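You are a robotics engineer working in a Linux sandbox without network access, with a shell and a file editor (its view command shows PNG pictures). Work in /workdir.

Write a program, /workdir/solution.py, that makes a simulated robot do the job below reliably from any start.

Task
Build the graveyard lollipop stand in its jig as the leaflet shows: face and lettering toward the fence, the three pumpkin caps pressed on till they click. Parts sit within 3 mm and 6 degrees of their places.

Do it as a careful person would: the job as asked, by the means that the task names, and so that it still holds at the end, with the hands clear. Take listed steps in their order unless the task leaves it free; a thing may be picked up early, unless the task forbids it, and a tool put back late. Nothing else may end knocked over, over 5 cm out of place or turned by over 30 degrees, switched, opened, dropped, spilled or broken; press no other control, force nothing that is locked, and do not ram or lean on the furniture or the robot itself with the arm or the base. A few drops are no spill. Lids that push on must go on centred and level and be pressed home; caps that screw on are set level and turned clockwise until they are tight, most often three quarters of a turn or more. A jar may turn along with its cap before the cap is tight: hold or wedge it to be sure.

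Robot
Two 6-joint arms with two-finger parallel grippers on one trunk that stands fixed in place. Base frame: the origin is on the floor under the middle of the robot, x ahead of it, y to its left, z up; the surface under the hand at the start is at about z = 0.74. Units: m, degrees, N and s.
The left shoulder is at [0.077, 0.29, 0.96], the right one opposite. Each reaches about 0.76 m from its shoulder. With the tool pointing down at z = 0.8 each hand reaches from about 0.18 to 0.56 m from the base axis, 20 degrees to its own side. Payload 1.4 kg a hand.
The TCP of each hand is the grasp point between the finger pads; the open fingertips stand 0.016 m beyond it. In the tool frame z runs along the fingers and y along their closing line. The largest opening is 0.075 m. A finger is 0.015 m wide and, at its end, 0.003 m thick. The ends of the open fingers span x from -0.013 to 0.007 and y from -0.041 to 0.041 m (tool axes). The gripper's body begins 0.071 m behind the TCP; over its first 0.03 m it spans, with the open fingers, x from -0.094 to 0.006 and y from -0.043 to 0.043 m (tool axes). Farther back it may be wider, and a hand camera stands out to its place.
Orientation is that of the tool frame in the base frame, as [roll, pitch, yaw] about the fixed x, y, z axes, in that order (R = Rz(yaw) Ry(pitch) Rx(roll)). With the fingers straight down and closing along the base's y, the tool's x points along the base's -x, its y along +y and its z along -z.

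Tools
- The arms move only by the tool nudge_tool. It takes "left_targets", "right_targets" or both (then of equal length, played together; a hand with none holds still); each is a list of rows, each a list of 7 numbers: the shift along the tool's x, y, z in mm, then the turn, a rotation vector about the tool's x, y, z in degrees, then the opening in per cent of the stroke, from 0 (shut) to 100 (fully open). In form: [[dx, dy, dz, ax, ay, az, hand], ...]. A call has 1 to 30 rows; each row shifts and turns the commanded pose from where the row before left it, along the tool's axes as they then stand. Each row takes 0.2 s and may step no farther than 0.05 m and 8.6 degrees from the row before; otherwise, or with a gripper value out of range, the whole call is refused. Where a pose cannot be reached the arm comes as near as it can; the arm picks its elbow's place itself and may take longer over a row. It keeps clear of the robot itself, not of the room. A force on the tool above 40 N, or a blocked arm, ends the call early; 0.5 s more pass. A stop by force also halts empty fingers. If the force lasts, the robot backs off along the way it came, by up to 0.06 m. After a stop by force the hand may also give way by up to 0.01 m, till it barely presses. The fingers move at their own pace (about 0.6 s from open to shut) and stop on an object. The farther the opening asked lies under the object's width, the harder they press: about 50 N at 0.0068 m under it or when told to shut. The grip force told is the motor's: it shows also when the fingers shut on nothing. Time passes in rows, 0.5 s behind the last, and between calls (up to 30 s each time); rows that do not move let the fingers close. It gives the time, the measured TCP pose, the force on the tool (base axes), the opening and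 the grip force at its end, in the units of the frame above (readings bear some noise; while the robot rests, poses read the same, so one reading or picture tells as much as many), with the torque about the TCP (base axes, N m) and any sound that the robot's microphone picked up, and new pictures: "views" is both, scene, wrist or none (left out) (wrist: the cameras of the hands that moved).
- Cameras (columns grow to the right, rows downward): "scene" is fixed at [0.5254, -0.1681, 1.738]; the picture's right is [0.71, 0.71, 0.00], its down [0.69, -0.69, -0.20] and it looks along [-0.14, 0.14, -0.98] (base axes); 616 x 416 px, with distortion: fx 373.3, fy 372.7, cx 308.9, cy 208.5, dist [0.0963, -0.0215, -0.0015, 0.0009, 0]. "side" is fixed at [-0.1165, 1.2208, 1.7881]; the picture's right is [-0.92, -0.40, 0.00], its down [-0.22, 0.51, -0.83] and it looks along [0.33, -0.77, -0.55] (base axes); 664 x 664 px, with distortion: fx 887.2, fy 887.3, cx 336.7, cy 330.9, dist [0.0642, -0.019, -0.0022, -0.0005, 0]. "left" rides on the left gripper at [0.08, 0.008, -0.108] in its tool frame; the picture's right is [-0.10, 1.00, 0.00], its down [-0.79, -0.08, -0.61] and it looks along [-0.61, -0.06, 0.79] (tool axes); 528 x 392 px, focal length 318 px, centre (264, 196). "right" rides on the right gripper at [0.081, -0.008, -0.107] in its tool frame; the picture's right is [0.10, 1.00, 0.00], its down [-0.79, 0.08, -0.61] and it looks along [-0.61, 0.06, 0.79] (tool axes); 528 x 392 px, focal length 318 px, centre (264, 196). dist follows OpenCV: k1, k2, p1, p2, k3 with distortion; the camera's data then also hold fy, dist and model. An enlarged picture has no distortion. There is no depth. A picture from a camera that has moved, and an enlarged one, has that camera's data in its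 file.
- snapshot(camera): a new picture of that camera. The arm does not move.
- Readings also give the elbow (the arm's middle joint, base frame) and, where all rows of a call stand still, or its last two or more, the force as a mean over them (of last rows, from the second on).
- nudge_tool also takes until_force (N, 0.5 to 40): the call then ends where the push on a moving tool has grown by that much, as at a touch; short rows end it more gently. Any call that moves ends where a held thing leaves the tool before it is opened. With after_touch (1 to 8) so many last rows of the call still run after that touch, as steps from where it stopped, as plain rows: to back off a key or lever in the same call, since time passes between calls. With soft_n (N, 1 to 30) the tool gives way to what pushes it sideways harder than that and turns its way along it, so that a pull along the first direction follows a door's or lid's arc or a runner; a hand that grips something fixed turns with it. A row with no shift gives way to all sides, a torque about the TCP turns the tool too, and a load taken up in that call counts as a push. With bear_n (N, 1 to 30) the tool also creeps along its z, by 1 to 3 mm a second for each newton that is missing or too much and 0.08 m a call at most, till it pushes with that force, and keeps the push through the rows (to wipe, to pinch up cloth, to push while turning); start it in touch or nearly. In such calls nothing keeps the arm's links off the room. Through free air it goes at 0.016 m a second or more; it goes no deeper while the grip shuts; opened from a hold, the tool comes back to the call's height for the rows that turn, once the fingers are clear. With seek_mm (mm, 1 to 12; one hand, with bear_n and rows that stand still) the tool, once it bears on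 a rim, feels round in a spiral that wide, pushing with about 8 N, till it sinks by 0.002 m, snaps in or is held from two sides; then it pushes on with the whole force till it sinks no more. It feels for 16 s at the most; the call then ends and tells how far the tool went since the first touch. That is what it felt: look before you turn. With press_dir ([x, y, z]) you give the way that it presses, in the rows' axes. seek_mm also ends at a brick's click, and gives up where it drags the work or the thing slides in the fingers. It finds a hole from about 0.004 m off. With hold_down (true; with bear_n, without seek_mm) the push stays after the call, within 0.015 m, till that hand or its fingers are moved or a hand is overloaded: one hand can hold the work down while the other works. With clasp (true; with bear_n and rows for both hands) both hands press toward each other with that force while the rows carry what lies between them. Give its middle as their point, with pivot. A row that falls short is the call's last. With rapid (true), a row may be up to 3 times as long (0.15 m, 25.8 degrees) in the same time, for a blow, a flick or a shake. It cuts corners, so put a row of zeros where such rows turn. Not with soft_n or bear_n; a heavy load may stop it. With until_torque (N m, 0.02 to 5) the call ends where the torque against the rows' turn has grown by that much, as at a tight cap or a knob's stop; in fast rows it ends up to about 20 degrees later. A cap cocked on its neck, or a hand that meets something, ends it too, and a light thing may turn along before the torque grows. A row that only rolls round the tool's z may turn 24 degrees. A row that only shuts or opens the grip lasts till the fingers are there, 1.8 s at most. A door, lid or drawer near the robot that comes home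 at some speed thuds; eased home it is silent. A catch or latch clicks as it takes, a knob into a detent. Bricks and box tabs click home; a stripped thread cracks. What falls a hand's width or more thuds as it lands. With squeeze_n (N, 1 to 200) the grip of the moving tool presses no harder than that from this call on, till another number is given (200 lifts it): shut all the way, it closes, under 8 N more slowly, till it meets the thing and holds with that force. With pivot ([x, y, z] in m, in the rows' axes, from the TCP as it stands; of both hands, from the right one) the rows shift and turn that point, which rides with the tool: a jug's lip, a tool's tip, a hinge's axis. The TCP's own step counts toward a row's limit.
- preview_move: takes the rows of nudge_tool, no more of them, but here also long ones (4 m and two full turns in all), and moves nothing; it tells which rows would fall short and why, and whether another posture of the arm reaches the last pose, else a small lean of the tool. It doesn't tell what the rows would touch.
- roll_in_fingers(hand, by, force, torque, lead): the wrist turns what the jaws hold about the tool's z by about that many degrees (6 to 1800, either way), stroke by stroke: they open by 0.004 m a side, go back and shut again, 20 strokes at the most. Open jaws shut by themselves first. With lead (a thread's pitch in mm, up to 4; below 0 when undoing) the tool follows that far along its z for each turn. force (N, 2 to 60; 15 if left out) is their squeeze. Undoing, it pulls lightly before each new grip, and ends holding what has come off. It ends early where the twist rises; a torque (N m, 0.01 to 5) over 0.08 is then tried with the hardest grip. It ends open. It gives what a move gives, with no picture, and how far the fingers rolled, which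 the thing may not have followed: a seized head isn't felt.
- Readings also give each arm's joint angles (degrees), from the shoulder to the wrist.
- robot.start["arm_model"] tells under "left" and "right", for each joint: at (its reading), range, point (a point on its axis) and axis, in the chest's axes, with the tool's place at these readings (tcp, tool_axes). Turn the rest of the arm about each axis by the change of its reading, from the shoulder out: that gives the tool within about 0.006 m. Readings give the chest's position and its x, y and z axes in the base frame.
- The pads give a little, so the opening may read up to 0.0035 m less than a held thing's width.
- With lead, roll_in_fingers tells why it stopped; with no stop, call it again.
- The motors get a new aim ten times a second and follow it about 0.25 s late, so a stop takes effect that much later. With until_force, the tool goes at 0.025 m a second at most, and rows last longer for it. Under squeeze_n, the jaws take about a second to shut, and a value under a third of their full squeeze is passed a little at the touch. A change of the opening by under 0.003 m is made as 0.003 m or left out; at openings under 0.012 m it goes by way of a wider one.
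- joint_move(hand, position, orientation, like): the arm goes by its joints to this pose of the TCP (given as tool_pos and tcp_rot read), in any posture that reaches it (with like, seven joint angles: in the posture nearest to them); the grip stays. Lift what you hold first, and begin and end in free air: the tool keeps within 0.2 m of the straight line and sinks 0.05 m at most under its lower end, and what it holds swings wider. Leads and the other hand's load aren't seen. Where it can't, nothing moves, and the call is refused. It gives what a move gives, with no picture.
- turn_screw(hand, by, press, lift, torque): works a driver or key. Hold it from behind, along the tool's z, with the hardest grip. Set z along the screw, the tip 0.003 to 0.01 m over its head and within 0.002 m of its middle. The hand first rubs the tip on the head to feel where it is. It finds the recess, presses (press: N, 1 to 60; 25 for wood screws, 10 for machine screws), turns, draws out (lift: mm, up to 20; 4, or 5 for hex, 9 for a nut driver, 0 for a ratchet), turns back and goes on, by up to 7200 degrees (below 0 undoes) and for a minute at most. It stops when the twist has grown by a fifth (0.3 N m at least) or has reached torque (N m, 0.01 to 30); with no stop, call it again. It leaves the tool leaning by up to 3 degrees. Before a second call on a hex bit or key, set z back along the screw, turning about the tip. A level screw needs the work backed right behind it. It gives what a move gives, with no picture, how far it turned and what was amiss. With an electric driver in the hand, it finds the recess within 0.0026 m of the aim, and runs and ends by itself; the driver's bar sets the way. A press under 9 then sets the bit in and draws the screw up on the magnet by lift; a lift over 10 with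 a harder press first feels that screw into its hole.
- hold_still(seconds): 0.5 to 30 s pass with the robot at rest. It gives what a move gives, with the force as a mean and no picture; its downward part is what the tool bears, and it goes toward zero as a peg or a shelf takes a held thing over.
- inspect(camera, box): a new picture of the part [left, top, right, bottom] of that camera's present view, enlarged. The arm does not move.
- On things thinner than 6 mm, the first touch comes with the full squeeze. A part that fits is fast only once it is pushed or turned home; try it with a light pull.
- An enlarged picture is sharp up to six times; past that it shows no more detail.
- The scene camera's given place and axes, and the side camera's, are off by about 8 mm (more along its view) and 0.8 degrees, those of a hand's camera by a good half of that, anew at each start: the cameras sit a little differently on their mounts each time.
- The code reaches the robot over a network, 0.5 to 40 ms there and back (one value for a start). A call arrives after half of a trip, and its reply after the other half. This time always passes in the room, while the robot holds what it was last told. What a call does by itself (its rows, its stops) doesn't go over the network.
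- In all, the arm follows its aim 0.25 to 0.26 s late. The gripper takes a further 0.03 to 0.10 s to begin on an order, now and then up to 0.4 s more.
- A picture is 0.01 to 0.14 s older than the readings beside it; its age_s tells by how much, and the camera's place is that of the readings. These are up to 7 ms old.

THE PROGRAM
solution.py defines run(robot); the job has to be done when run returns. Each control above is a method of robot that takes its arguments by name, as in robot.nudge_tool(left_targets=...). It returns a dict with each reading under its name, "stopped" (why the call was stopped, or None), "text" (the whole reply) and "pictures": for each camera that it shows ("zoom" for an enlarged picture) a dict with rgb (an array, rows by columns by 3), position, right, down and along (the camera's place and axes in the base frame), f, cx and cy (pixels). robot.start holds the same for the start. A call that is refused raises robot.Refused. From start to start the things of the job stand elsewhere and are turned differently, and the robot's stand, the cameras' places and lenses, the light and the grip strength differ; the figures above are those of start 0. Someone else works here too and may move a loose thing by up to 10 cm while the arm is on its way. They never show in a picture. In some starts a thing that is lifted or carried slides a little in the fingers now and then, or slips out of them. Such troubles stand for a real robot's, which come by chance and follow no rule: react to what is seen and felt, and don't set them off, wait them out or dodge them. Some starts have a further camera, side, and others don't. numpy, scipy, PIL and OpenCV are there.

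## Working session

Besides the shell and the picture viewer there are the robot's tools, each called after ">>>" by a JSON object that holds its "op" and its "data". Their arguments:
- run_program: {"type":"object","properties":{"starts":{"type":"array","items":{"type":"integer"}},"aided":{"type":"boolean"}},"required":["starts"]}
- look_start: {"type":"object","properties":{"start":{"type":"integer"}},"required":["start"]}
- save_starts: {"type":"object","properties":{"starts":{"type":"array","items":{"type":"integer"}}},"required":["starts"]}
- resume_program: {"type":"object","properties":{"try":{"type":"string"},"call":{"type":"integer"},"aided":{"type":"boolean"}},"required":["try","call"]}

Start 0 reads:
clock: 0.0
left_tool_pos: [0.3096, 0.1273, 0.9641]
left_tcp_rot: [-180.0, 0.2, 180.0]
left_ft_force: [-0.1, 0.3, 0.3]
left_ft_torque: [0.02, 0.0, -0.01]
left_grip_width: 0.075
left_grasp_force: 0.0
left_joint angles: [30.5, 14.9, 0.0, 91.3, 73.6, 90.1, 30.5]
left_elbow: [0.1359, 0.2551, 1.215]
right_tool_pos: [0.302, -0.1422, 0.964]
right_tcp_rot: [-179.9, 0.0, -179.8]
right_ft_force: [-0.5, 0.8, 0.1]
right_ft_torque: [0.0, 0.01, 0.01]
right_grip_width: 0.075
right_grasp_force: 0.1
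right_joint angles: [29.0, 12.0, 0.0, 94.9, 73.1, 90.1, 28.8]
right_elbow: [0.1259, -0.2641, 1.2179]
chest position: [-0.0, -0.0001, 0.9599]
chest axes: [[1.0, 0.0, 0.0], [0.0, 1.0, 0.0], [0.0, 0.0, 1.0]]
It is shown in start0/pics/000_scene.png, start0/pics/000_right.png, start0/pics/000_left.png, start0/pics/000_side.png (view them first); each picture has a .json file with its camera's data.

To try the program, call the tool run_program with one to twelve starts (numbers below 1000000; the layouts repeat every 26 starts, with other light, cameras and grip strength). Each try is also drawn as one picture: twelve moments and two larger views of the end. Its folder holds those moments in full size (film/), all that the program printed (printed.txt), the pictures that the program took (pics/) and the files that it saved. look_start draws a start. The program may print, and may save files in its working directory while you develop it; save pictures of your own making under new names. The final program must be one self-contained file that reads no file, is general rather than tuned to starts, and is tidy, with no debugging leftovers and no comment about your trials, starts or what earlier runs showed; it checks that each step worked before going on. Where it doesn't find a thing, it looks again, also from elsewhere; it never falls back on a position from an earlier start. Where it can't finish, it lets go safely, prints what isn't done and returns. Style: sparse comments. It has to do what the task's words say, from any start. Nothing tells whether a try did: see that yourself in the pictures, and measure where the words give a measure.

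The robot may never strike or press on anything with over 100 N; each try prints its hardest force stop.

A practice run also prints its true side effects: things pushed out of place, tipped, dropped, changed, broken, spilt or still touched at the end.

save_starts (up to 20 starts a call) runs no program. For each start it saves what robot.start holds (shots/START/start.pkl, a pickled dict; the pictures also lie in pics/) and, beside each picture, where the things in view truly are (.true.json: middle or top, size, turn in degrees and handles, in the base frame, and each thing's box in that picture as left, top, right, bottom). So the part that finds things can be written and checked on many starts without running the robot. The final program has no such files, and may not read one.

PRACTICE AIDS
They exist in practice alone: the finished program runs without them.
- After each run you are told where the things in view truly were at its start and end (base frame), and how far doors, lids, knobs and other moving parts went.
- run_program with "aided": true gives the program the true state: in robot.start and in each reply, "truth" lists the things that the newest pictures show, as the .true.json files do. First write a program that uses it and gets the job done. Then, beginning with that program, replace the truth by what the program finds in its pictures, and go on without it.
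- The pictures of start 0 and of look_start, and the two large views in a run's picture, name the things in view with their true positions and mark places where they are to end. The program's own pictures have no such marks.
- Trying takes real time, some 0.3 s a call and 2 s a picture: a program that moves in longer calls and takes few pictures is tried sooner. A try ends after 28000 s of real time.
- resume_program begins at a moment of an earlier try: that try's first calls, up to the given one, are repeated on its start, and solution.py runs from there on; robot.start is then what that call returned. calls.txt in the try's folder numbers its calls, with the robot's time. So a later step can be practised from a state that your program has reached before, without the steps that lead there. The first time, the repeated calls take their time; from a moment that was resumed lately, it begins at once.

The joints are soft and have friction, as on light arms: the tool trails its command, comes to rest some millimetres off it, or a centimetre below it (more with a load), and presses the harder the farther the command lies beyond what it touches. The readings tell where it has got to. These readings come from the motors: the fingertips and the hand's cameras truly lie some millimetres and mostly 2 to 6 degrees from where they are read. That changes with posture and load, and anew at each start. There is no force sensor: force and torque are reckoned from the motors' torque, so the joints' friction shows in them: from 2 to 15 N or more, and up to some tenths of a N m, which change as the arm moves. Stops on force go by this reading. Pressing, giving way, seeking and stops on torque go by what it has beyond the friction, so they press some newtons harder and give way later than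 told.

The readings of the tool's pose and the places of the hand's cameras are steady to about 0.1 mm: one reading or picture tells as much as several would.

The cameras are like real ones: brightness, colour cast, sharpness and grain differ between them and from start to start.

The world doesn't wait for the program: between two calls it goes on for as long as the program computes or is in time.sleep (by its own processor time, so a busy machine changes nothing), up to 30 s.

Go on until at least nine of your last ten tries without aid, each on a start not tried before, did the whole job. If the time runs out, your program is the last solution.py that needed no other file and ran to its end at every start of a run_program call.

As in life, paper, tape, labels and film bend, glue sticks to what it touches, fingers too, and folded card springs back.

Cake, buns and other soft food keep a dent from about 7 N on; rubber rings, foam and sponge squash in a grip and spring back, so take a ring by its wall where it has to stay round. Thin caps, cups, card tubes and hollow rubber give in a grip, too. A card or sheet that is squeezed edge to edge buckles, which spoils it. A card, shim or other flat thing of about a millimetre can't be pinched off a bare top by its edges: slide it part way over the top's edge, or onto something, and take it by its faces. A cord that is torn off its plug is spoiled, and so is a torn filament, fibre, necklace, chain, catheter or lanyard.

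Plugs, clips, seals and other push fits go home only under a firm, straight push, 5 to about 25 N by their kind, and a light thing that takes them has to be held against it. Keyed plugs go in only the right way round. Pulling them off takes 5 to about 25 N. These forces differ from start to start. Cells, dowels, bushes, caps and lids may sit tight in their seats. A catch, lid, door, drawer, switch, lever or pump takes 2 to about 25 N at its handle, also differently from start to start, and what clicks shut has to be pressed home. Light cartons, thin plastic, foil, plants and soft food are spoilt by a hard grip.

```bash
cd /workdir; ls -laR . | head -50; cat start0/pics/*.json | head -200; nproc; free -g; python3 -c "import cv2, numpy, scipy; print(cv2.__version__, numpy.__version__, scipy.__version__)"; pip list 2>/dev/null
```

```text
.:
total 16
drwxr-xr-x  4 agent agent 4096 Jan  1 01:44 .
drwxr-xr-x 22 root  root  4096 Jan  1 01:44 ..
drwxr-xr-x  2 agent agent 4096 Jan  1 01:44 pics
drwxr-xr-x  3 agent agent 4096 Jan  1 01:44 start0

./pics:
total 8
drwxr-xr-x 2 agent agent 4096 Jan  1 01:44 .
drwxr-xr-x 4 agent agent 4096 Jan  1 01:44 ..

./start0:
total 12
drwxr-xr-x 3 agent agent 4096 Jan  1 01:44 .
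drwxr-xr-x 4 agent agent 4096 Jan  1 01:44 ..
drwxr-xr-x 2 agent agent 4096 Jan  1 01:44 pics

./start0/pics:
total 1696
drwxr-xr-x 2 agent agent   4096 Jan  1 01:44 .
drwxr-xr-x 3 agent agent   4096 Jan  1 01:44 ..
-rw-r--r-- 1 agent agent    198 Jan  1  1970 000_left.json
-rw-r--r-- 1 agent agent 329609 Jan  1  1970 000_left.png
-rw-r--r-- 1 agent agent    200 Jan  1  1970 000_right.json
-rw-r--r-- 1 agent agent 260184 Jan  1  1970 000_right.png
-rw-r--r-- 1 agent agent    275 Jan  1  1970 000_scene.json
-rw-r--r-- 1 agent agent 443179 Jan  1  1970 000_scene.png
-rw-r--r-- 1 agent agent    279 Jan  1  1970 000_side.json
-rw-r--r-- 1 agent agent 670677 Jan  1  1970 000_side.png
{"position": [0.2297, 0.1352, 1.0712], "right": [0.0999, 0.995, -0.0005], "down": [0.7828, -0.0782, 0.6174], "along": [0.6142, -0.0621, -0.7867], "f": 317.8, "cx": 264.0, "cy": 196.0, "age_s": 0.04}{"position": [0.2226, -0.1497, 1.0719], "right": [-0.0979, 0.9951, -0.0034], "down": [0.7851, 0.0794, 0.6143], "along": [0.6116, 0.0575, -0.7891], "f": 317.8, "cx": 264.0, "cy": 196.0, "age_s": 0.026}{"position": [0.5254, -0.1681, 1.738], "right": [0.7091, 0.7051, 0.0], "down": [0.6904, -0.6943, -0.203], "along": [-0.1431, 0.1439, -0.9792], "f": 373.3, "cx": 308.9, "cy": 208.5, "fy": 372.7, "dist": [0.0963, -0.0215, -0.0015, 0.0009, 0], "model": "radial", "age_s": 0.054}{"position": [-0.1165, 1.2208, 1.7881], "right": [-0.9181, -0.3963, 0.0], "down": [-0.2188, 0.5069, -0.8338], "along": [0.3304, -0.7655, -0.5521], "f": 887.2, "cx": 336.7, "cy": 330.9, "fy": 887.3, "dist": [0.0642, -0.019, -0.0022, -0.0005, 0], "model": "radial", "age_s": 0.033}2
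               total        used        free      shared  buff/cache   available
Mem:               3           0           3           0           0           3
Swap:              0           0           0
4.12.0 2.3.5 1.16.1
```

View /workdir/start0/pics/000_scene.png

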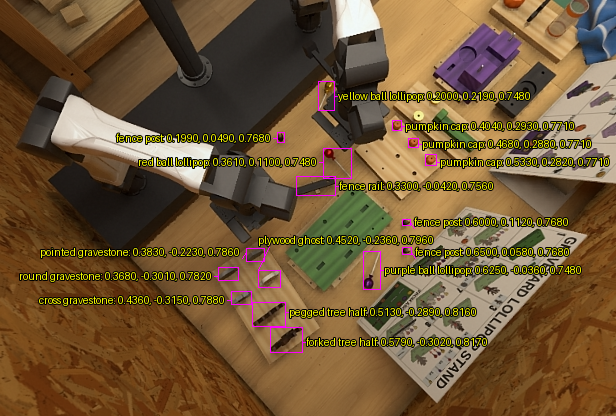

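View /workdir/start0/pics/000_right.png

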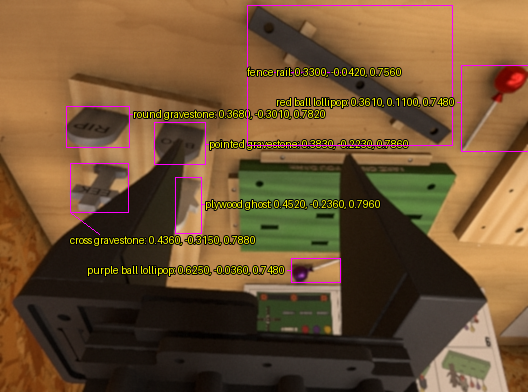

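View /workdir/start0/pics/000_left.png

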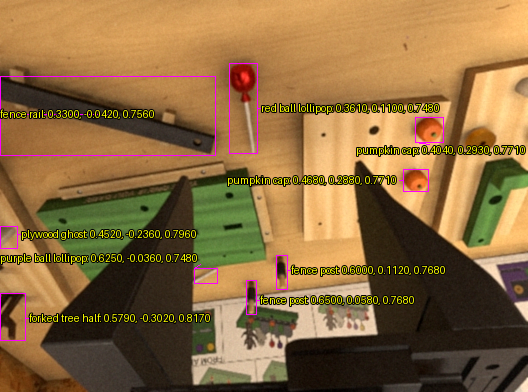

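View /workdir/start0/pics/000_side.png

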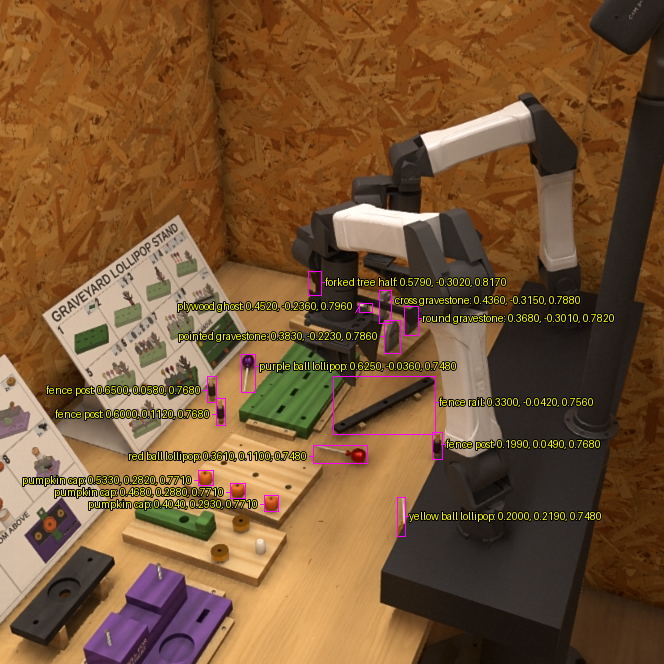

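>>> {"op": "save_starts", "data": {"starts": [0,1,2,3,4,5,6,7,8,9,10,11,12]}}

```text
shots/0: start.pkl, pics/000_scene.true.json, pics/000_right.true.json, pics/000_left.true.json, pics/000_side.true.json
shots/1: start.pkl, pics/000_scene.true.json, pics/000_right.true.json, pics/000_left.true.json, pics/000_side.true.json
shots/2: start.pkl, pics/000_scene.true.json, pics/000_right.true.json, pics/000_left.true.json, pics/000_side.true.json
shots/3: start.pkl, pics/000_scene.true.json, pics/000_right.true.json, pics/000_left.true.json, pics/000_side.true.json
shots/4: start.pkl, pics/000_scene.true.json, pics/000_right.true.json, pics/000_left.true.json, pics/000_side.true.json
shots/5: start.pkl, pics/000_scene.true.json, pics/000_right.true.json, pics/000_left.true.json, pics/000_side.true.json
shots/6: start.pkl, pics/000_scene.true.json, pics/000_right.true.json, pics/000_left.true.json, pics/000_side.true.json
shots/7: start.pkl, pics/000_scene.true.json, pics/000_right.true.json, pics/000_left.true.json, pics/000_side.true.json
shots/8: start.pkl, pics/000_scene.true.json, pics/000_right.true.json, pics/000_left.true.json, pics/000_side.true.json
shots/9: start.pkl, pics/000_scene.true.json, pics/000_right.true.json, pics/000_left.true.json, pics/000_side.true.json
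shots/10: start.pkl, pics/000_scene.true.json, pics/000_right.true.json, pics/000_left.true.json, pics/000_side.true.json
shots/11: start.pkl, pics/000_scene.true.json, pics/000_right.true.json, pics/000_left.true.json, pics/000_side.true.json
shots/12: start.pkl, pics/000_scene.true.json, pics/000_right.true.json, pics/000_left.true.json, pics/000_side.true.json
```

```bash
cd /workdir; cat > solution.py <<'E'
import cv2, numpy as np
def save(n, p):
    cv2.imwrite(n, p['rgb'][:, :, ::-1])
def run(robot):
    print({k: (v if k not in ('pictures',) else list(v)) for k, v in robot.start.items()})
    print(dir(robot))
    for n, cam, box in [('a', 'side', [40, 210, 260, 460]), ('b', 'side', [40, 270, 150, 400]), ('c', 'side', [120, 210, 240, 330]), ('d', 'side', [90, 340, 200, 460]), ('e', 'side', [160, 290, 260, 400]),
                        ('f', 'scene', [350, 200, 590, 410]), ('g', 'scene', [355, 290, 460, 400]), ('h', 'scene', [400, 240, 510, 350]), ('i', 'scene', [450, 200, 560, 300]),
                        ('j', 'scene', [280, 185, 400, 300]), ('k', 'scene', [210, 240, 330, 370])]:
        r = robot.inspect(camera=cam, box=box)
        print(r['text'])
        print({k: v for k, v in r['pictures']['zoom'].items() if k != 'rgb'}, r['pictures']['zoom']['rgb'].shape)
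        save('z_%s.png' % n, r['pictures']['zoom'])
E
```

```text
(no output)
```

>>> {"op": "run_program", "data": {"starts": [0], "aided": true}}

```text
start 0: the program ran to its end; ended at 0 s after 11 calls; force stops 0; side effects: none; picture: runs/002_start0/film.png
truly, at the start (base frame, m): pegged tree half middle [0.513, -0.289, 0.816], turned -101.0 degrees; forked tree half middle [0.579, -0.302, 0.817], turned -101.0 degrees; round gravestone middle [0.368, -0.301, 0.782], turned -101.0 degrees; cross gravestone middle [0.436, -0.315, 0.788], turned -101.0 degrees; pointed gravestone middle [0.383, -0.223, 0.786], turned -101.0 degrees; plywood ghost middle [0.452, -0.236, 0.796], turned -101.0 degrees; fence post middle [0.65, 0.058, 0.768], turned 169.0 degrees; fence post middle [0.199, 0.049, 0.768], turned -145.0 degrees; fence post middle [0.6, 0.112, 0.768], turned 70.0 degrees; fence rail middle [0.33, -0.042, 0.756], turned -118.0 degrees; yellow ball lollipop middle [0.2, 0.219, 0.748], turned -161.0 degrees; purple ball lollipop middle [0.625, -0.036, 0.748], turned 20.0 degrees; red ball lollipop middle [0.361, 0.11, 0.748], turned -96.0 degrees; pumpkin cap middle [0.404, 0.293, 0.771], turned -95.0 degrees; pumpkin cap middle [0.468, 0.288, 0.771], turned -95.0 degrees; pumpkin cap middle [0.533, 0.282, 0.771], turned -95.0 degrees
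truly, at the end (base frame, m): pegged tree half middle [0.513, -0.289, 0.816], turned -101.0 degrees; forked tree half middle [0.579, -0.302, 0.817], turned -101.0 degrees; round gravestone middle [0.368, -0.301, 0.782], turned -101.0 degrees; cross gravestone middle [0.436, -0.315, 0.788], turned -101.0 degrees; pointed gravestone middle [0.383, -0.223, 0.786], turned -101.0 degrees; plywood ghost middle [0.452, -0.236, 0.796], turned -101.0 degrees; fence post middle [0.65, 0.058, 0.768], turned 169.0 degrees; fence post middle [0.199, 0.049, 0.768], turned -145.0 degrees; fence post middle [0.6, 0.112, 0.768], turned 70.0 degrees; fence rail middle [0.33, -0.042, 0.756], turned -118.0 degrees; yellow ball lollipop middle [0.2, 0.219, 0.748], turned -161.0 degrees; purple ball lollipop middle [0.625, -0.036, 0.748], turned 20.0 degrees; red ball lollipop middle [0.361, 0.11, 0.748], turned -96.0 degrees; pumpkin cap middle [0.404, 0.293, 0.771], turned -95.0 degrees; pumpkin cap middle [0.468, 0.288, 0.771], turned -95.0 degrees; pumpkin cap middle [0.533, 0.282, 0.771], turned -95.0 degrees
.5069, -0.8338]), 'along': array([ 0.3304, -0.7655, -0.5521]), 'f': 4920.6, 'cx': 1197.8, 'cy': 668.4, 'age_s': 0.032} (664, 664, 3)
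5.55 times; it has an f, cx and cy of its own
{'position': array([-0.1165,  1.2208,  1.7881]), 'right': array([-0.9181, -0.3963,  0.    ]), 'down': array([-0.2188,  0.5069, -0.8338]), 'along': array([ 0.3304, -0.7655, -0.5521]), 'f': 4920.6, 'cx': 1390.5, 'cy': -50.7, 'age_s': 0.029} (664, 664, 3)
6.04 times; it has an f, cx and cy of its own
{'position': array([-0.1165,  1.2208,  1.7881]), 'right': array([-0.9181, -0.3963,  0.    ]), 'down': array([-0.2188,  0.5069, -0.8338]), 'along': array([ 0.3304, -0.7655, -0.5521]), 'f': 5357.8, 'cx': 1095.3, 'cy': 246.6, 'age_s': 0.016} (664, 664, 3)
2.03 times; it has an f, cx and cy of its own
{'position': array([ 0.5254, -0.1681,  1.738 ]), 'right': array([0.7091, 0.7051, 0.    ]), 'down': array([ 0.6904, -0.6943, -0.203 ]), 'along': array([-0.1431,  0.1439, -0.9792]), 'f': 757.4, 'cx': 2.5, 'cy': 17.1, 'age_s': 0.034} (417, 616, 3)
3.88 times; it has an f, cx and cy of its own
{'position': array([ 0.5254, -0.1681,  1.738 ]), 'right': array([0.7091, 0.7051, 0.    ]), 'down': array([ 0.6904, -0.6943, -0.203 ]), 'along': array([-0.1431,  0.1439, -0.9792]), 'f': 1449.8, 'cx': -67.3, 'cy': -311.7, 'age_s': 0.054} (417, 616, 3)
3.84 times; it has an f, cx and cy of its own
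{'position': array([ 0.5254, -0.1681,  1.738 ]), 'right': array([0.7091, 0.7051, 0.    ]), 'down': array([ 0.6904, -0.6943, -0.203 ]), 'along': array([-0.1431,  0.1439, -0.9792]), 'f': 1434.0, 'cx': -240.2, 'cy': -118.6, 'age_s': 0.041} (417, 616, 3)
4.23 times; it has an f, cx and cy of its own
{'position': array([ 0.5254, -0.1681,  1.738 ]), 'right': array([0.7091, 0.7051, 0.    ]), 'down': array([ 0.6904, -0.6943, -0.203 ]), 'along': array([-0.1431,  0.1439, -0.9792]), 'f': 1580.7, 'cx': -497.4, 'cy': 35.3, 'age_s': 0.027} (417, 616, 3)
3.64 times; it has an f, cx and cy of its own
{'position': array([ 0.5254, -0.1681,  1.738 ]), 'right': array([0.7091, 0.7051, 0.    ]), 'down': array([ 0.6904, -0.6943, -0.203 ]), 'along': array([-0.1431,  0.1439, -0.9792]), 'f': 1357.2, 'cx': 196.0, 'cy': 85.5, 'age_s': 0.047} (417, 616, 3)
3.26 times; it has an f, cx and cy of its own
{'position': array([ 0.5254, -0.1681,  1.738 ]), 'right': array([0.7091, 0.7051, 0.    ]), 'down': array([ 0.6904, -0.6943, -0.203 ]), 'along': array([-0.1431,  0.1439, -0.9792]), 'f': 1217.6, 'cx': 433.7, 'cy': -102.6, 'age_s': 0.034} (417, 616, 3)
```

```bash
cd /workdir; ls -R runs | head -60; head -c 9000 runs/002_start0/printed.txt; echo; cat shots/0/pics/000_scene.true.json
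```

```text
runs:
002_start0

runs/002_start0:
calls.txt
film
film.png
pics
printed.txt
solution.py
z_a.png
z_b.png
z_c.png
z_d.png
z_e.png
z_f.png
z_g.png
z_h.png
z_i.png
z_j.png
z_k.png

runs/002_start0/film:
00_0s.png
01_0s.png
02_0s.png
03_0s.png
04_0s.png
05_0s.png
06_0s.png
07_0s.png
08_0s.png
09_0s.png
10_0s.png
11_0s.png

runs/002_start0/pics:
000_left.json
000_left.png
000_right.json
000_right.png
000_scene.json
000_scene.png
000_side.json
000_side.png
001_zoom.json
001_zoom.png
002_zoom.json
002_zoom.png
003_zoom.json
003_zoom.png
004_zoom.json
004_zoom.png
005_zoom.json
005_zoom.png
006_zoom.json
006_zoom.png
007_zoom.json
007_zoom.png
008_zoom.json
{'stopped': None, 'text': 'clock: 0.0\nleft_tool_pos: [0.3096, 0.1273, 0.9641]\nleft_tcp_rot: [-180.0, 0.2, 180.0]\nleft_ft_force: [-0.1, 0.3, 0.3]\nleft_ft_torque: [0.02, 0.0, -0.01]\nleft_grip_width: 0.075\nleft_grasp_force: 0.0\nleft_joint angles: [30.5, 14.9, 0.0, 91.3, 73.6, 90.1, 30.5]\nleft_elbow: [0.1359, 0.2551, 1.215]\nright_tool_pos: [0.302, -0.1422, 0.964]\nright_tcp_rot: [-179.9, 0.0, -179.8]\nright_ft_force: [-0.5, 0.8, 0.1]\nright_ft_torque: [0.0, 0.01, 0.01]\nright_grip_width: 0.075\nright_grasp_force: 0.1\nright_joint angles: [29.0, 12.0, 0.0, 94.9, 73.1, 90.1, 28.8]\nright_elbow: [0.1259, -0.2641, 1.2179]\nchest position: [-0.0, -0.0001, 0.9599]\nchest axes: [[1.0, 0.0, 0.0], [0.0, 1.0, 0.0], [0.0, 0.0, 1.0]]', 'clock': 0.0, 'left_tool_pos': [0.3096, 0.1273, 0.9641], 'left_tcp_rot': [-180.0, 0.2, 180.0], 'left_ft_force': [-0.1, 0.3, 0.3], 'left_ft_torque': [0.02, 0.0, -0.01], 'left_grip_width': 0.075, 'left_grasp_force': 0.0, 'left_joint angles': [30.5, 14.9, 0.0, 91.3, 73.6, 90.1, 30.5], 'left_elbow': [0.1359, 0.2551, 1.215], 'right_tool_pos': [0.302, -0.1422, 0.964], 'right_tcp_rot': [-179.9, 0.0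, -179.8], 'right_ft_force': [-0.5, 0.8, 0.1], 'right_ft_torque': [0.0, 0.01, 0.01], 'right_grip_width': 0.075, 'right_grasp_force': 0.1, 'right_joint angles': [29.0, 12.0, 0.0, 94.9, 73.1, 90.1, 28.8], 'right_elbow': [0.1259, -0.2641, 1.2179], 'chest position': [-0.0, -0.0001, 0.9599], 'chest axes': [[1.0, 0.0, 0.0], [0.0, 1.0, 0.0], [0.0, 0.0, 1.0]], 'truth': [{'name': 'pegged tree half', 'centre': [0.513, -0.289, 0.816], 'size': [0.084, 0.009, 0.143], 'yaw': -101.0, 'tilt': 0, 'foot_top_z': [0.745, 0.888]}, {'name': 'forked tree half', 'centre': [0.579, -0.302, 0.817], 'size': [0.084, 0.009, 0.142], 'yaw': -101.0, 'tilt': 0, 'foot_top_z': [0.746, 0.888]}, {'name': 'round gravestone', 'centre': [0.368, -0.301, 0.782], 'size': [0.044, 0.009, 0.075], 'yaw': -101.0, 'tilt': 0, 'foot_top_z': [0.745, 0.82]}, {'name': 'cross gravestone', 'centre': [0.436, -0.315, 0.788], 'size': [0.044, 0.009, 0.087], 'yaw': -101.0, 'tilt': 0, 'foot_top_z': [0.745, 0.832]}, {'name': 'pointed gravestone', 'centre': [0.383, -0.223, 0.786], 'size': [0.044, 0.009, 0.083], 'yaw': -101.0, 'tilt': 0, 'foot_top_z': [0.745, 0.828]}, {'name': 'plywood ghost', 'centre': [0.452, -0.236, 0.796], 'size': [0.058, 0.009, 0.103], 'yaw': -101.0, 'tilt': 0, 'foot_top_z': [0.745, 0.848]}, {'name': 'fence post', 'centre': [0.65, 0.058, 0.768], 'size': [0.015, 0.015, 0.056], 'yaw': 169.0, 'tilt': 0, 'foot_top_z': [0.74, 0.796]}, {'name': 'fence post', 'centre': [0.199, 0.049, 0.768], 'size': [0.015, 0.015, 0.056], 'yaw': -145.0, 'tilt': 0, 'foot_top_z': [0.74, 0.796]}, {'name': 'fence post', 'centre': [0.6, 0.112, 0.768], 'size': [0.015, 0.015, 0.056], 'yaw': 70.0, 'tilt': 0, 'foot_top_z': [0.74, 0.796]}, {'name': 'fence rail', 'centre': [0.33, -0.042, 0.756], 'size': [0.244, 0.02, 0.009], 'yaw': -118.0, 'tilt':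 0, 'foot_top_z': [0.752, 0.761]}, {'name': 'yellow ball lollipop', 'centre': [0.2, 0.219, 0.748], 'size': [0.026, 0.026, 0.103], 'yaw': -161.0, 'tilt': 83, 'foot_top_z': [0.726, 0.77]}, {'name': 'purple ball lollipop', 'centre': [0.625, -0.036, 0.748], 'size': [0.026, 0.026, 0.103], 'yaw': 20.0, 'tilt': 83, 'foot_top_z': [0.726, 0.77]}, {'name': 'red ball lollipop', 'centre': [0.361, 0.11, 0.748], 'size': [0.026, 0.026, 0.103], 'yaw': -96.0, 'tilt': 83, 'foot_top_z': [0.726, 0.77]}, {'name': 'pumpkin cap', 'centre': [0.404, 0.293, 0.771], 'size': [0.024, 0.024, 0.023], 'yaw': -95.0, 'tilt': 0, 'foot_top_z': [0.76, 0.783]}, {'name': 'pumpkin cap', 'centre': [0.468, 0.288, 0.771], 'size': [0.024, 0.024, 0.023], 'yaw': -95.0, 'tilt': 0, 'foot_top_z': [0.76, 0.783]}, {'name': 'pumpkin cap', 'centre': [0.533, 0.282, 0.771], 'size': [0.024, 0.024, 0.023], 'yaw': -95.0, 'tilt': 0, 'foot_top_z': [0.76, 0.783]}], 'pictures': ['scene', 'right', 'left', 'side'], 'arm_model': {'left': {'at': [30.53, 14.85, 0.0, 91.29, 73.65, 90.11, 30.54], 'range': [[-148.0, 173.0], [-88.0, 118.0], [0.0, 0.0], [2.0, 175.0], [-88.0, 88.0], [2.0, 178.0], [-118.0, 118.0]], 'point': [[0.06, 0.3, -0.0409], [0.0772, 0.2898, 0.0], [0.0772, 0.2898, 0.0], [0.1355, 0.2554, 0.2552], [0.3526, 0.1274, 0.2447], [0.3869, 0.1073, 0.1708], [0.353, 0.1273, 0.1354]], 'axis': [[0.0, 0.0, -1.0], [0.5079, 0.8614, 0.0], [0.0, 0.0, 0.0], [0.5079, 0.8614, 0.0], [0.5079, 0.8614, 0.0], [0.8614, -0.5079, 0.0037], [-0.0041, 0.0002, 1.0]], 'slides': [False, False, False, False, False, False, False], 'tcp': [0.3095, 0.1273, 0.0042], 'tool_axes': [[-1.0, -0.0003, -0.0041], [-0.0003, 1.0, -0.0002], [0.0041, -0.0002, -1.0]]}, 'right': {'at': [28.98, 12.01, 0.0, 94.95, 73.06, 90.13, 28.81], 'range': [[-148.0, 173.0], [-88.0, 118.0],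 [0.0, 0.0], [2.0, 175.0], [-88.0, 88.0], [2.0, 178.0], [-118.0, 118.0]], 'point': [[0.06, -0.3, -0.0409], [0.0775, -0.2903, 0.0], [0.0775, -0.2903, 0.0], [0.1255, -0.2637, 0.2582], [0.3459, -0.1417, 0.2441], [0.3804, -0.1226, 0.1701], [0.3459, -0.1418, 0.1348]], 'axis': [[0.0, 0.0, 1.0], [-0.4845, 0.8748, 0.0], [0.0, 0.0, 0.0], [-0.4845, 0.8748, 0.0], [-0.4845, 0.8748, 0.0], [-0.8748, -0.4845, 0.0004], [0.0008, -0.0022, -1.0]], 'slides': [False, False, False, False, False, False, False], 'tcp': [0.302, -0.1422, 0.0038], 'tool_axes': [[-1.0, -0.0029, -0.0008], [-0.0029, 1.0, -0.0022], [0.0008, -0.0022, -1.0]]}}}
['Refused', '__class__', '__copy__', '__deepcopy__', '__delattr__', '__dict__', '__dir__', '__doc__', '__eq__', '__firstlineno__', '__format__', '__ge__', '__getattr__', '__getattribute__', '__getstate__', '__gt__', '__hash__', '__init__', '__init_subclass__', '__le__', '__lt__', '__module__', '__ne__', '__new__', '__reduce__', '__reduce_ex__', '__repr__', '__setattr__', '__sizeof__', '__static_attributes__', '__str__', '__subclasshook__', '__weakref__', '_answer', '_n', 'start']
2.66 times; it has an f, cx and cy of its own
{'position': array([-0.1165,  1.2208,  1.7881]), 'right': array([-0.9181, -0.3963,  0.    ]), 'down': array([-0.2188,  0.5069, -0.8338]), 'along': array([ 0.3304, -0.7655, -0.5521]), 'f': 2360.8, 'cx': 825.7, 'cy': 320.6, 'age_s': 0.039} (664, 664, 3)
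5.13 times; it has an f, cx and cy of its own
{'position': array([-0.1165,  1.2208,  1.7881]), 'right': array([-0.9181, -0.3963,  0.    ]), 'down': array([-0.2188,  0.5069, -0.8338]), 'along': array([ 0.3304, -0.7655, -0.5521]), 'f': 4549.4, 'cx': 1564.1, 'cy': 310.4, 'age_s': 0.036} (664, 664, 3)
5.55 times; it has an f, cx and cy of its own
{'position': array([-0.1165,  1.2208,  1.7881]), 'right': array([-0.9181, -0.3963,  0.    ]), 'down': array([-0.2188,  0.5069, -0.8338]), 'along': array([ 0.3304, -0.7655, -0.5521]), 'f': 4920.6, 'cx': 1197.8, 'cy': 668.4, 'age_s': 0.032} (664, 664, 3)
5.55 times; it has an f, cx and cy of its own
{'position': array([-0.1165,  1.2208,  1.7881]), 'right': array([-0.9181, -0.3963,  0.    ]), 'down': array([-0.2188,  0.5069, -0.8338]), 'along': array([ 0.3304, -0.7655, -0.5521]), 'f': 4920.6, 'cx': 1390.5, 'cy': -50.7, 'age_s': 0.029} (664, 664, 3)
6.04 times; it has an f, cx and cy of its own
{'position': array([-0.1165,  1.2208,  1.7881]), 'right': array([-0.9181, -0.3963,  0.    ]), 'down': array([-0.2188,  0.5069, -0.8338]), 'along': array([ 0.3304, -0.7655, -0.5521]), 'f': 5357.8, 'cx': 1095.3, 'cy': 246.6, 'age_s': 0.016} (664, 664, 3)
2.03 times; it has an f, cx and cy of its own
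{'position': array([ 0.5254, -0.1681,  1.738 ]), 'right': array([0.7091, 0.7051, 0.    ]), 'down': array([ 0.6904, -0.6943, -0.203 ]), 'along': array([-0.1431,  0.1439, -0.9792]), 'f': 757.4, 'cx': 2.5, 'cy': 17.1, 'age_s': 0.034} (417, 616, 3)
3.88 times; it has an f, cx and cy of its own
{'position': array([ 0.5254, -0.1681,  1.738 ]), 'right': array([0.7091, 0.7051, 0.    ]), 'down': array([ 0.6904, -0.6943, -0.203 ]), 'along': array([-0.1431,  0.1439, -0.9792]), 'f': 1449.8, 'cx': -67.3, 'cy': -311.7, 'age_s': 0.054} (417, 616, 3)
3.84 times; it has an f, cx and cy of its own
{'position': array([ 0.5254, -0.1681,  1.738 ]), 'right': array([0.7091, 0.7051, 0.    ]), 'down': array([ 0.6904, -0.6943, -0.203 ]), 'along': array([-0.1431,  0.1439, -0.9792]), 'f': 1434.0, 'cx': -240.2, 'cy': -118.6, 'age_s': 0.041} (417, 616, 3)
4.23 times; it has an f, cx and cy of its own
{'position': array([ 0.5254, -0.1681,  1.738 ]), 'right': array([0.7091, 0.7051, 0.    ]), 'down': array([ 0.6904, -0.6943, -0.203 ]), 'along': array([-0.1431,  0.1439, -0.9792]), 'f': 1580.7, 'cx': -497.4, 'cy': 35.3, 'age_s': 0.027} (417, 616, 3)
3.64 times; it has an f, cx and cy of its own
{'position': array([ 0.5254, -0.1681,  1.738 ]), 'right': array([0.7091, 0.7051, 0.    ]), 'down': array([ 0.6904, -0.6943, -0.203 ]), 'along': array([-0.1431,  0.1439, -0.9792]), 'f': 1357.2, 'cx': 196.0, 'cy': 85.5, 'age_s': 0.047} (417, 616, 3)
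3.26 times; it has an f, cx and cy of its own
{'position': array([ 0.5254, -0.1681,  1.738 ]), 'right': array([0.7091, 0.7051, 0.    ]), 'down': array([ 0.6904, -0.6943, -0.203 ]), 'along': arra
{"time_s": 0.0, "things": [{"name": "pegged tree half", "centre": [0.513, -0.289, 0.816], "size": [0.084, 0.009, 0.143], "yaw": -101.0, "tilt": 0, "foot_top_z": [0.745, 0.888], "box": [252, 302, 285, 326]}, {"name": "forked tree half", "centre": [0.579, -0.302, 0.817], "size": [0.084, 0.009, 0.142], "yaw": -101.0, "tilt": 0, "foot_top_z": [0.746, 0.888], "box": [270, 327, 302, 352]}, {"name": "round gravestone", "centre": [0.368, -0.301, 0.782], "size": [0.044, 0.009, 0.075], "yaw": -101.0, "tilt": 0, "foot_top_z": [0.745, 0.82], "box": [218, 267, 238, 280]}, {"name": "cross gravestone", "centre": [0.436, -0.315, 0.788], "size": [0.044, 0.009, 0.087], "yaw": -101.0, "tilt": 0, "foot_top_z": [0.745, 0.832], "box": [231, 291, 251, 304]}, {"name": "pointed gravestone", "centre": [0.383, -0.223, 0.786], "size": [0.044, 0.009, 0.083], "yaw": -101.0, "tilt": 0, "foot_top_z": [0.745, 0.828], "box": [246, 248, 264, 261]}, {"name": "plywood ghost", "centre": [0.452, -0.236, 0.796], "size": [0.058, 0.009, 0.103], "yaw": -101.0, "tilt": 0, "foot_top_z": [0.745, 0.848], "box": [258, 270, 280, 287]}, {"name": "fence post", "centre": [0.65, 0.058, 0.768], "size": [0.015, 0.015, 0.056], "yaw": 169.0, "tilt": 0, "foot_top_z": [0.74, 0.796], "box": [402, 247, 411, 254]}, {"name": "fence post", "centre": [0.199, 0.049, 0.768], "size": [0.015, 0.015, 0.056], "yaw": -145.0, "tilt": 0, "foot_top_z": [0.74, 0.796], "box": [277, 132, 284, 142]}, {"name": "fence post", "centre": [0.6, 0.112, 0.768], "size": [0.015, 0.015, 0.056], "yaw": 70.0, "tilt": 0, "foot_top_z": [0.74, 0.796], "box": [402, 219, 410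, 225]}, {"name": "fence rail", "centre": [0.33, -0.042, 0.756], "size": [0.244, 0.02, 0.009], "yaw": -118.0, "tilt": 0, "foot_top_z": [0.752, 0.761], "box": [296, 176, 335, 195]}, {"name": "yellow ball lollipop", "centre": [0.2, 0.219, 0.748], "size": [0.026, 0.026, 0.103], "yaw": -161.0, "tilt": 83, "foot_top_z": [0.726, 0.77], "box": [318, 81, 334, 110]}, {"name": "purple ball lollipop", "centre": [0.625, -0.036, 0.748], "size": [0.026, 0.026, 0.103], "yaw": 20.0, "tilt": 83, "foot_top_z": [0.726, 0.77], "box": [363, 251, 380, 289]}, {"name": "red ball lollipop", "centre": [0.361, 0.11, 0.748], "size": [0.026, 0.026, 0.103], "yaw": -96.0, "tilt": 83, "foot_top_z": [0.726, 0.77], "box": [323, 148, 351, 178]}, {"name": "pumpkin cap", "centre": [0.404, 0.293, 0.771], "size": [0.024, 0.024, 0.023], "yaw": -95.0, "tilt": 0, "foot_top_z": [0.76, 0.783], "box": [392, 120, 401, 130]}, {"name": "pumpkin cap", "centre": [0.468, 0.288, 0.771], "size": [0.024, 0.024, 0.023], "yaw": -95.0, "tilt": 0, "foot_top_z": [0.76, 0.783], "box": [408, 138, 418, 147]}, {"name": "pumpkin cap", "centre": [0.533, 0.282, 0.771], "size": [0.024, 0.024, 0.023], "yaw": -95.0, "tilt": 0, "foot_top_z": [0.76, 0.783], "box": [425, 154, 436, 165]}]}
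```

View /workdir/runs/002_start0/z_a.png

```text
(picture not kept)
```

View /workdir/runs/002_start0/z_f.png

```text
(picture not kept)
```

View /workdir/runs/002_start0/z_g.png

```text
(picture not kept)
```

View /workdir/runs/002_start0/z_j.png

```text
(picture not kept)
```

View /workdir/runs/002_start0/film.png

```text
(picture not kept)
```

>>> {"op": "save_starts", "data": {"starts": [13,14,15]}}

```text
shots/13: start.pkl, pics/000_scene.true.json, pics/000_right.true.json, pics/000_left.true.json, pics/000_side.true.json
shots/14: start.pkl, pics/000_scene.true.json, pics/000_right.true.json, pics/000_left.true.json, pics/000_side.true.json
shots/15: start.pkl, pics/000_scene.true.json, pics/000_right.true.json, pics/000_left.true.json, pics/000_side.true.json
```

```bash
cd /workdir; ls shots/1 shots/1/pics; python3 - <<'E'
import cv2, numpy as np, pickle, json
ims=[]
for s in range(12):
    ims.append(cv2.imread(f'shots/{s}/pics/000_scene.png'))
print([i.shape for i in ims])
H=max(i.shape[0] for i in ims); W=max(i.shape[1] for i in ims)
ims=[cv2.copyMakeBorder(i,0,H-i.shape[0],0,W-i.shape[1],cv2.BORDER_CONSTANT) for i in ims]
cv2.imwrite('/tmp/m0.png',np.vstack([np.hstack(ims[0:2]),np.hstack(ims[2:4]),np.hstack(ims[4:6])]))
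cv2.imwrite('/tmp/m1.png',np.vstack([np.hstack(ims[6:8]),np.hstack(ims[8:10]),np.hstack(ims[10:12])]))
for s in range(16):
    d=pickle.load(open(f'shots/{s}/start.pkl','rb'))
    print(s, {k:(v['rgb'].shape, np.round(v['position'],2).tolist(), v['f']) for k,v in d['pictures'].items()}, d['left_tool_pos'], d['right_tool_pos'], d['chest position'])
E
```

```text
shots/1:
pics
start.pkl

shots/1/pics:
000_left.json
000_left.png
000_left.true.json
000_right.json
000_right.png
000_right.true.json
000_scene.json
000_scene.png
000_scene.true.json
000_side.json
000_side.png
000_side.true.json
[(416, 616, 3), (416, 616, 3), (416, 616, 3), (416, 616, 3), (416, 616, 3), (416, 616, 3), (416, 616, 3), (416, 616, 3), (416, 616, 3), (416, 616, 3), (416, 616, 3), (416, 616, 3)]
0 {'scene': ((416, 616, 3), [0.53, -0.17, 1.74], 373.3), 'right': ((392, 528, 3), [0.22, -0.15, 1.07], 317.8), 'left': ((392, 528, 3), [0.23, 0.14, 1.07], 317.8), 'side': ((664, 664, 3), [-0.12, 1.22, 1.79], 887.2)} [0.3096, 0.1273, 0.9641] [0.302, -0.1422, 0.964] [-0.0, -0.0001, 0.9599]
1 {'scene': ((416, 616, 3), [0.66, -0.19, 1.74], 455.4), 'right': ((392, 528, 3), [0.21, -0.27, 1.07], 317.8), 'left': ((392, 528, 3), [0.19, 0.02, 1.07], 317.8), 'side': ((664, 664, 3), [-0.32, 0.94, 1.91], 887.2)} [0.2732, 0.0137, 0.9645] [0.2923, -0.266, 0.9641] [0.0, -0.0, 0.9599]
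2 {'scene': ((416, 616, 3), [0.28, 0.29, 1.76], 405.6), 'right': ((392, 528, 3), [0.23, -0.25, 1.1], 317.8), 'left': ((392, 528, 3), [0.21, 0.43, 1.07], 317.8), 'side': ((664, 664, 3), [0.66, 0.95, 1.68], 887.2)} [0.2914, 0.4176, 0.9596] [0.3087, -0.247, 0.9923] [-0.0001, 0.0001, 0.9601]
3 {'scene': ((416, 616, 3), [0.24, -0.06, 1.81], 429.8), 'right': ((392, 528, 3), [0.21, -0.18, 1.1], 317.8), 'left': ((392, 528, 3), [0.21, 0.43, 1.12], 317.8), 'side': ((664, 664, 3), [0.64, 0.62, 1.55], 742.3)} [0.2899, 0.4214, 1.0113] [0.2853, -0.1728, 0.9913] [-0.0001, 0.0001, 0.9599]
4 {'scene': ((416, 616, 3), [0.21, -0.03, 2.13], 546.3), 'right': ((392, 528, 3), [0.2, -0.19, 1.12], 317.8), 'left': ((392, 528, 3), [0.19, 0.04, 1.08], 317.8), 'side': ((664, 664, 3), [0.45, 0.47, 1.61], 580.2)} [0.2713, 0.032, 0.9697] [0.2813, -0.1806, 1.0149] [0.0001, 0.0001, 0.9599]
5 {'scene': ((416, 616, 3), [0.15, -0.12, 2.12], 546.3), 'right': ((392, 528, 3), [0.26, -0.21, 1.07], 317.8), 'left': ((392, 528, 3), [0.2, 0.44, 1.07], 317.8), 'side': ((664, 664, 3), [0.23, 0.5, 1.64], 700.3)} [0.2807, 0.4339, 0.9607] [0.3416, -0.1992, 0.9636] [0.0, -0.0, 0.96]
6 {'scene': ((416, 616, 3), [0.64, -0.26, 2.06], 545.1), 'right': ((392, 528, 3), [0.27, -0.2, 1.07], 317.8), 'left': ((392, 528, 3), [0.23, 0.14, 1.1], 317.8), 'side': ((664, 664, 3), [0.1, 0.09, 2.06], 887.2)} [0.3062, 0.136, 0.9926] [0.3463, -0.1904, 0.9632] [-0.0, -0.0, 0.96]
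7 {'scene': ((416, 616, 3), [0.7, -0.13, 2.12], 546.3), 'right': ((392, 528, 3), [0.24, -0.24, 1.07], 317.8), 'left': ((392, 528, 3), [0.2, 0.44, 1.07], 317.8), 'side': ((664, 664, 3), [0.33, 0.75, 1.43], 819.0)} [0.2804, 0.4351, 0.9634] [0.3219, -0.2281, 0.964] [-0.0, -0.0002, 0.9602]
8 {'scene': ((416, 616, 3), [0.21, 0.01, 2.15], 546.3), 'right': ((392, 528, 3), [0.23, -0.14, 1.07], 317.8), 'left': ((392, 528, 3), [0.19, 0.45, 1.07], 317.8), 'side': ((664, 664, 3), [0.66, 1.09, 1.59], 887.2)} [0.2743, 0.4425, 0.9607] [0.3077, -0.1299, 0.9639] [-0.0001, -0.0001, 0.96]
9 {'scene': ((416, 616, 3), [0.26, 0.22, 1.79], 409.8), 'right': ((392, 528, 3), [0.21, -0.27, 1.07], 317.8), 'left': ((392, 528, 3), [0.22, 0.41, 1.07], 317.8), 'side': ((664, 664, 3), [0.66, 0.78, 1.83], 887.2)} [0.2944, 0.4042, 0.9601] [0.293, -0.2656, 0.9637] [0.0001, 0.0001, 0.9602]
10 {'scene': ((416, 616, 3), [0.06, -0.33, 2.12], 546.3), 'right': ((392, 528, 3), [0.21, -0.27, 1.07], 317.8), 'left': ((392, 528, 3), [0.22, 0.4, 1.1], 317.8), 'side': ((664, 664, 3), [0.04, 0.37, 1.68], 669.1)} [0.3026, 0.394, 0.9935] [0.2908, -0.2666, 0.9638] [0.0001, -0.0001, 0.96]
11 {'scene': ((416, 616, 3), [0.1, 0.01, 2.09], 546.3), 'right': ((392, 528, 3), [0.21, -0.17, 1.12], 317.8), 'left': ((392, 528, 3), [0.19, 0.05, 1.11], 317.8), 'side': ((664, 664, 3), [0.57, 0.64, 1.87], 887.2)} [0.2698, 0.0435, 1.0045] [0.2935, -0.16, 1.0117] [-0.0, -0.0, 0.9601]
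12 {'scene': ((416, 616, 3), [0.58, 0.22, 2.15], 546.3), 'right': ((392, 528, 3), [0.22, -0.15, 1.1], 317.8), 'left': ((392, 528, 3), [0.18, 0.47, 1.1], 317.8), 'side': ((664, 664, 3), [0.24, 0.95, 1.77], 887.2)} [0.2635, 0.4647, 0.9907] [0.3002, -0.1421, 0.9893] [0.0, -0.0, 0.96]
13 {'scene': ((416, 616, 3), [0.36, 0.32, 1.76], 444.1), 'right': ((392, 528, 3), [0.23, -0.26, 1.14], 317.8), 'left': ((392, 528, 3), [0.21, 0.42, 1.07], 317.8), 'side': ((664, 664, 3), [0.59, 0.76, 1.38], 820.9)} [0.2891, 0.4162, 0.9608] [0.3072, -0.2466, 1.0313] [-0.0002, 0.0001, 0.9601]
14 {'scene': ((416, 616, 3), [0.13, -0.19, 2.12], 546.3), 'right': ((392, 528, 3), [0.27, -0.18, 1.07], 317.8), 'left': ((392, 528, 3), [0.2, 0.44, 1.07], 317.8), 'side': ((664, 664, 3), [0.23, 0.52, 1.62], 641.9)} [0.285, 0.4286, 0.9636] [0.3527, -0.177, 0.9635] [0.0001, 0.0, 0.9599]
15 {'scene': ((416, 616, 3), [0.33, -0.12, 1.78], 455.9), 'right': ((392, 528, 3), [0.26, -0.22, 1.07], 317.8), 'left': ((392, 528, 3), [0.19, 0.07, 1.07], 317.8), 'side': ((664, 664, 3), [0.51, 0.46, 1.6], 613.9)} [0.2657, 0.0601, 0.9643] [0.3367, -0.2072, 0.9639] [0.0001, 0.0, 0.9599]
```

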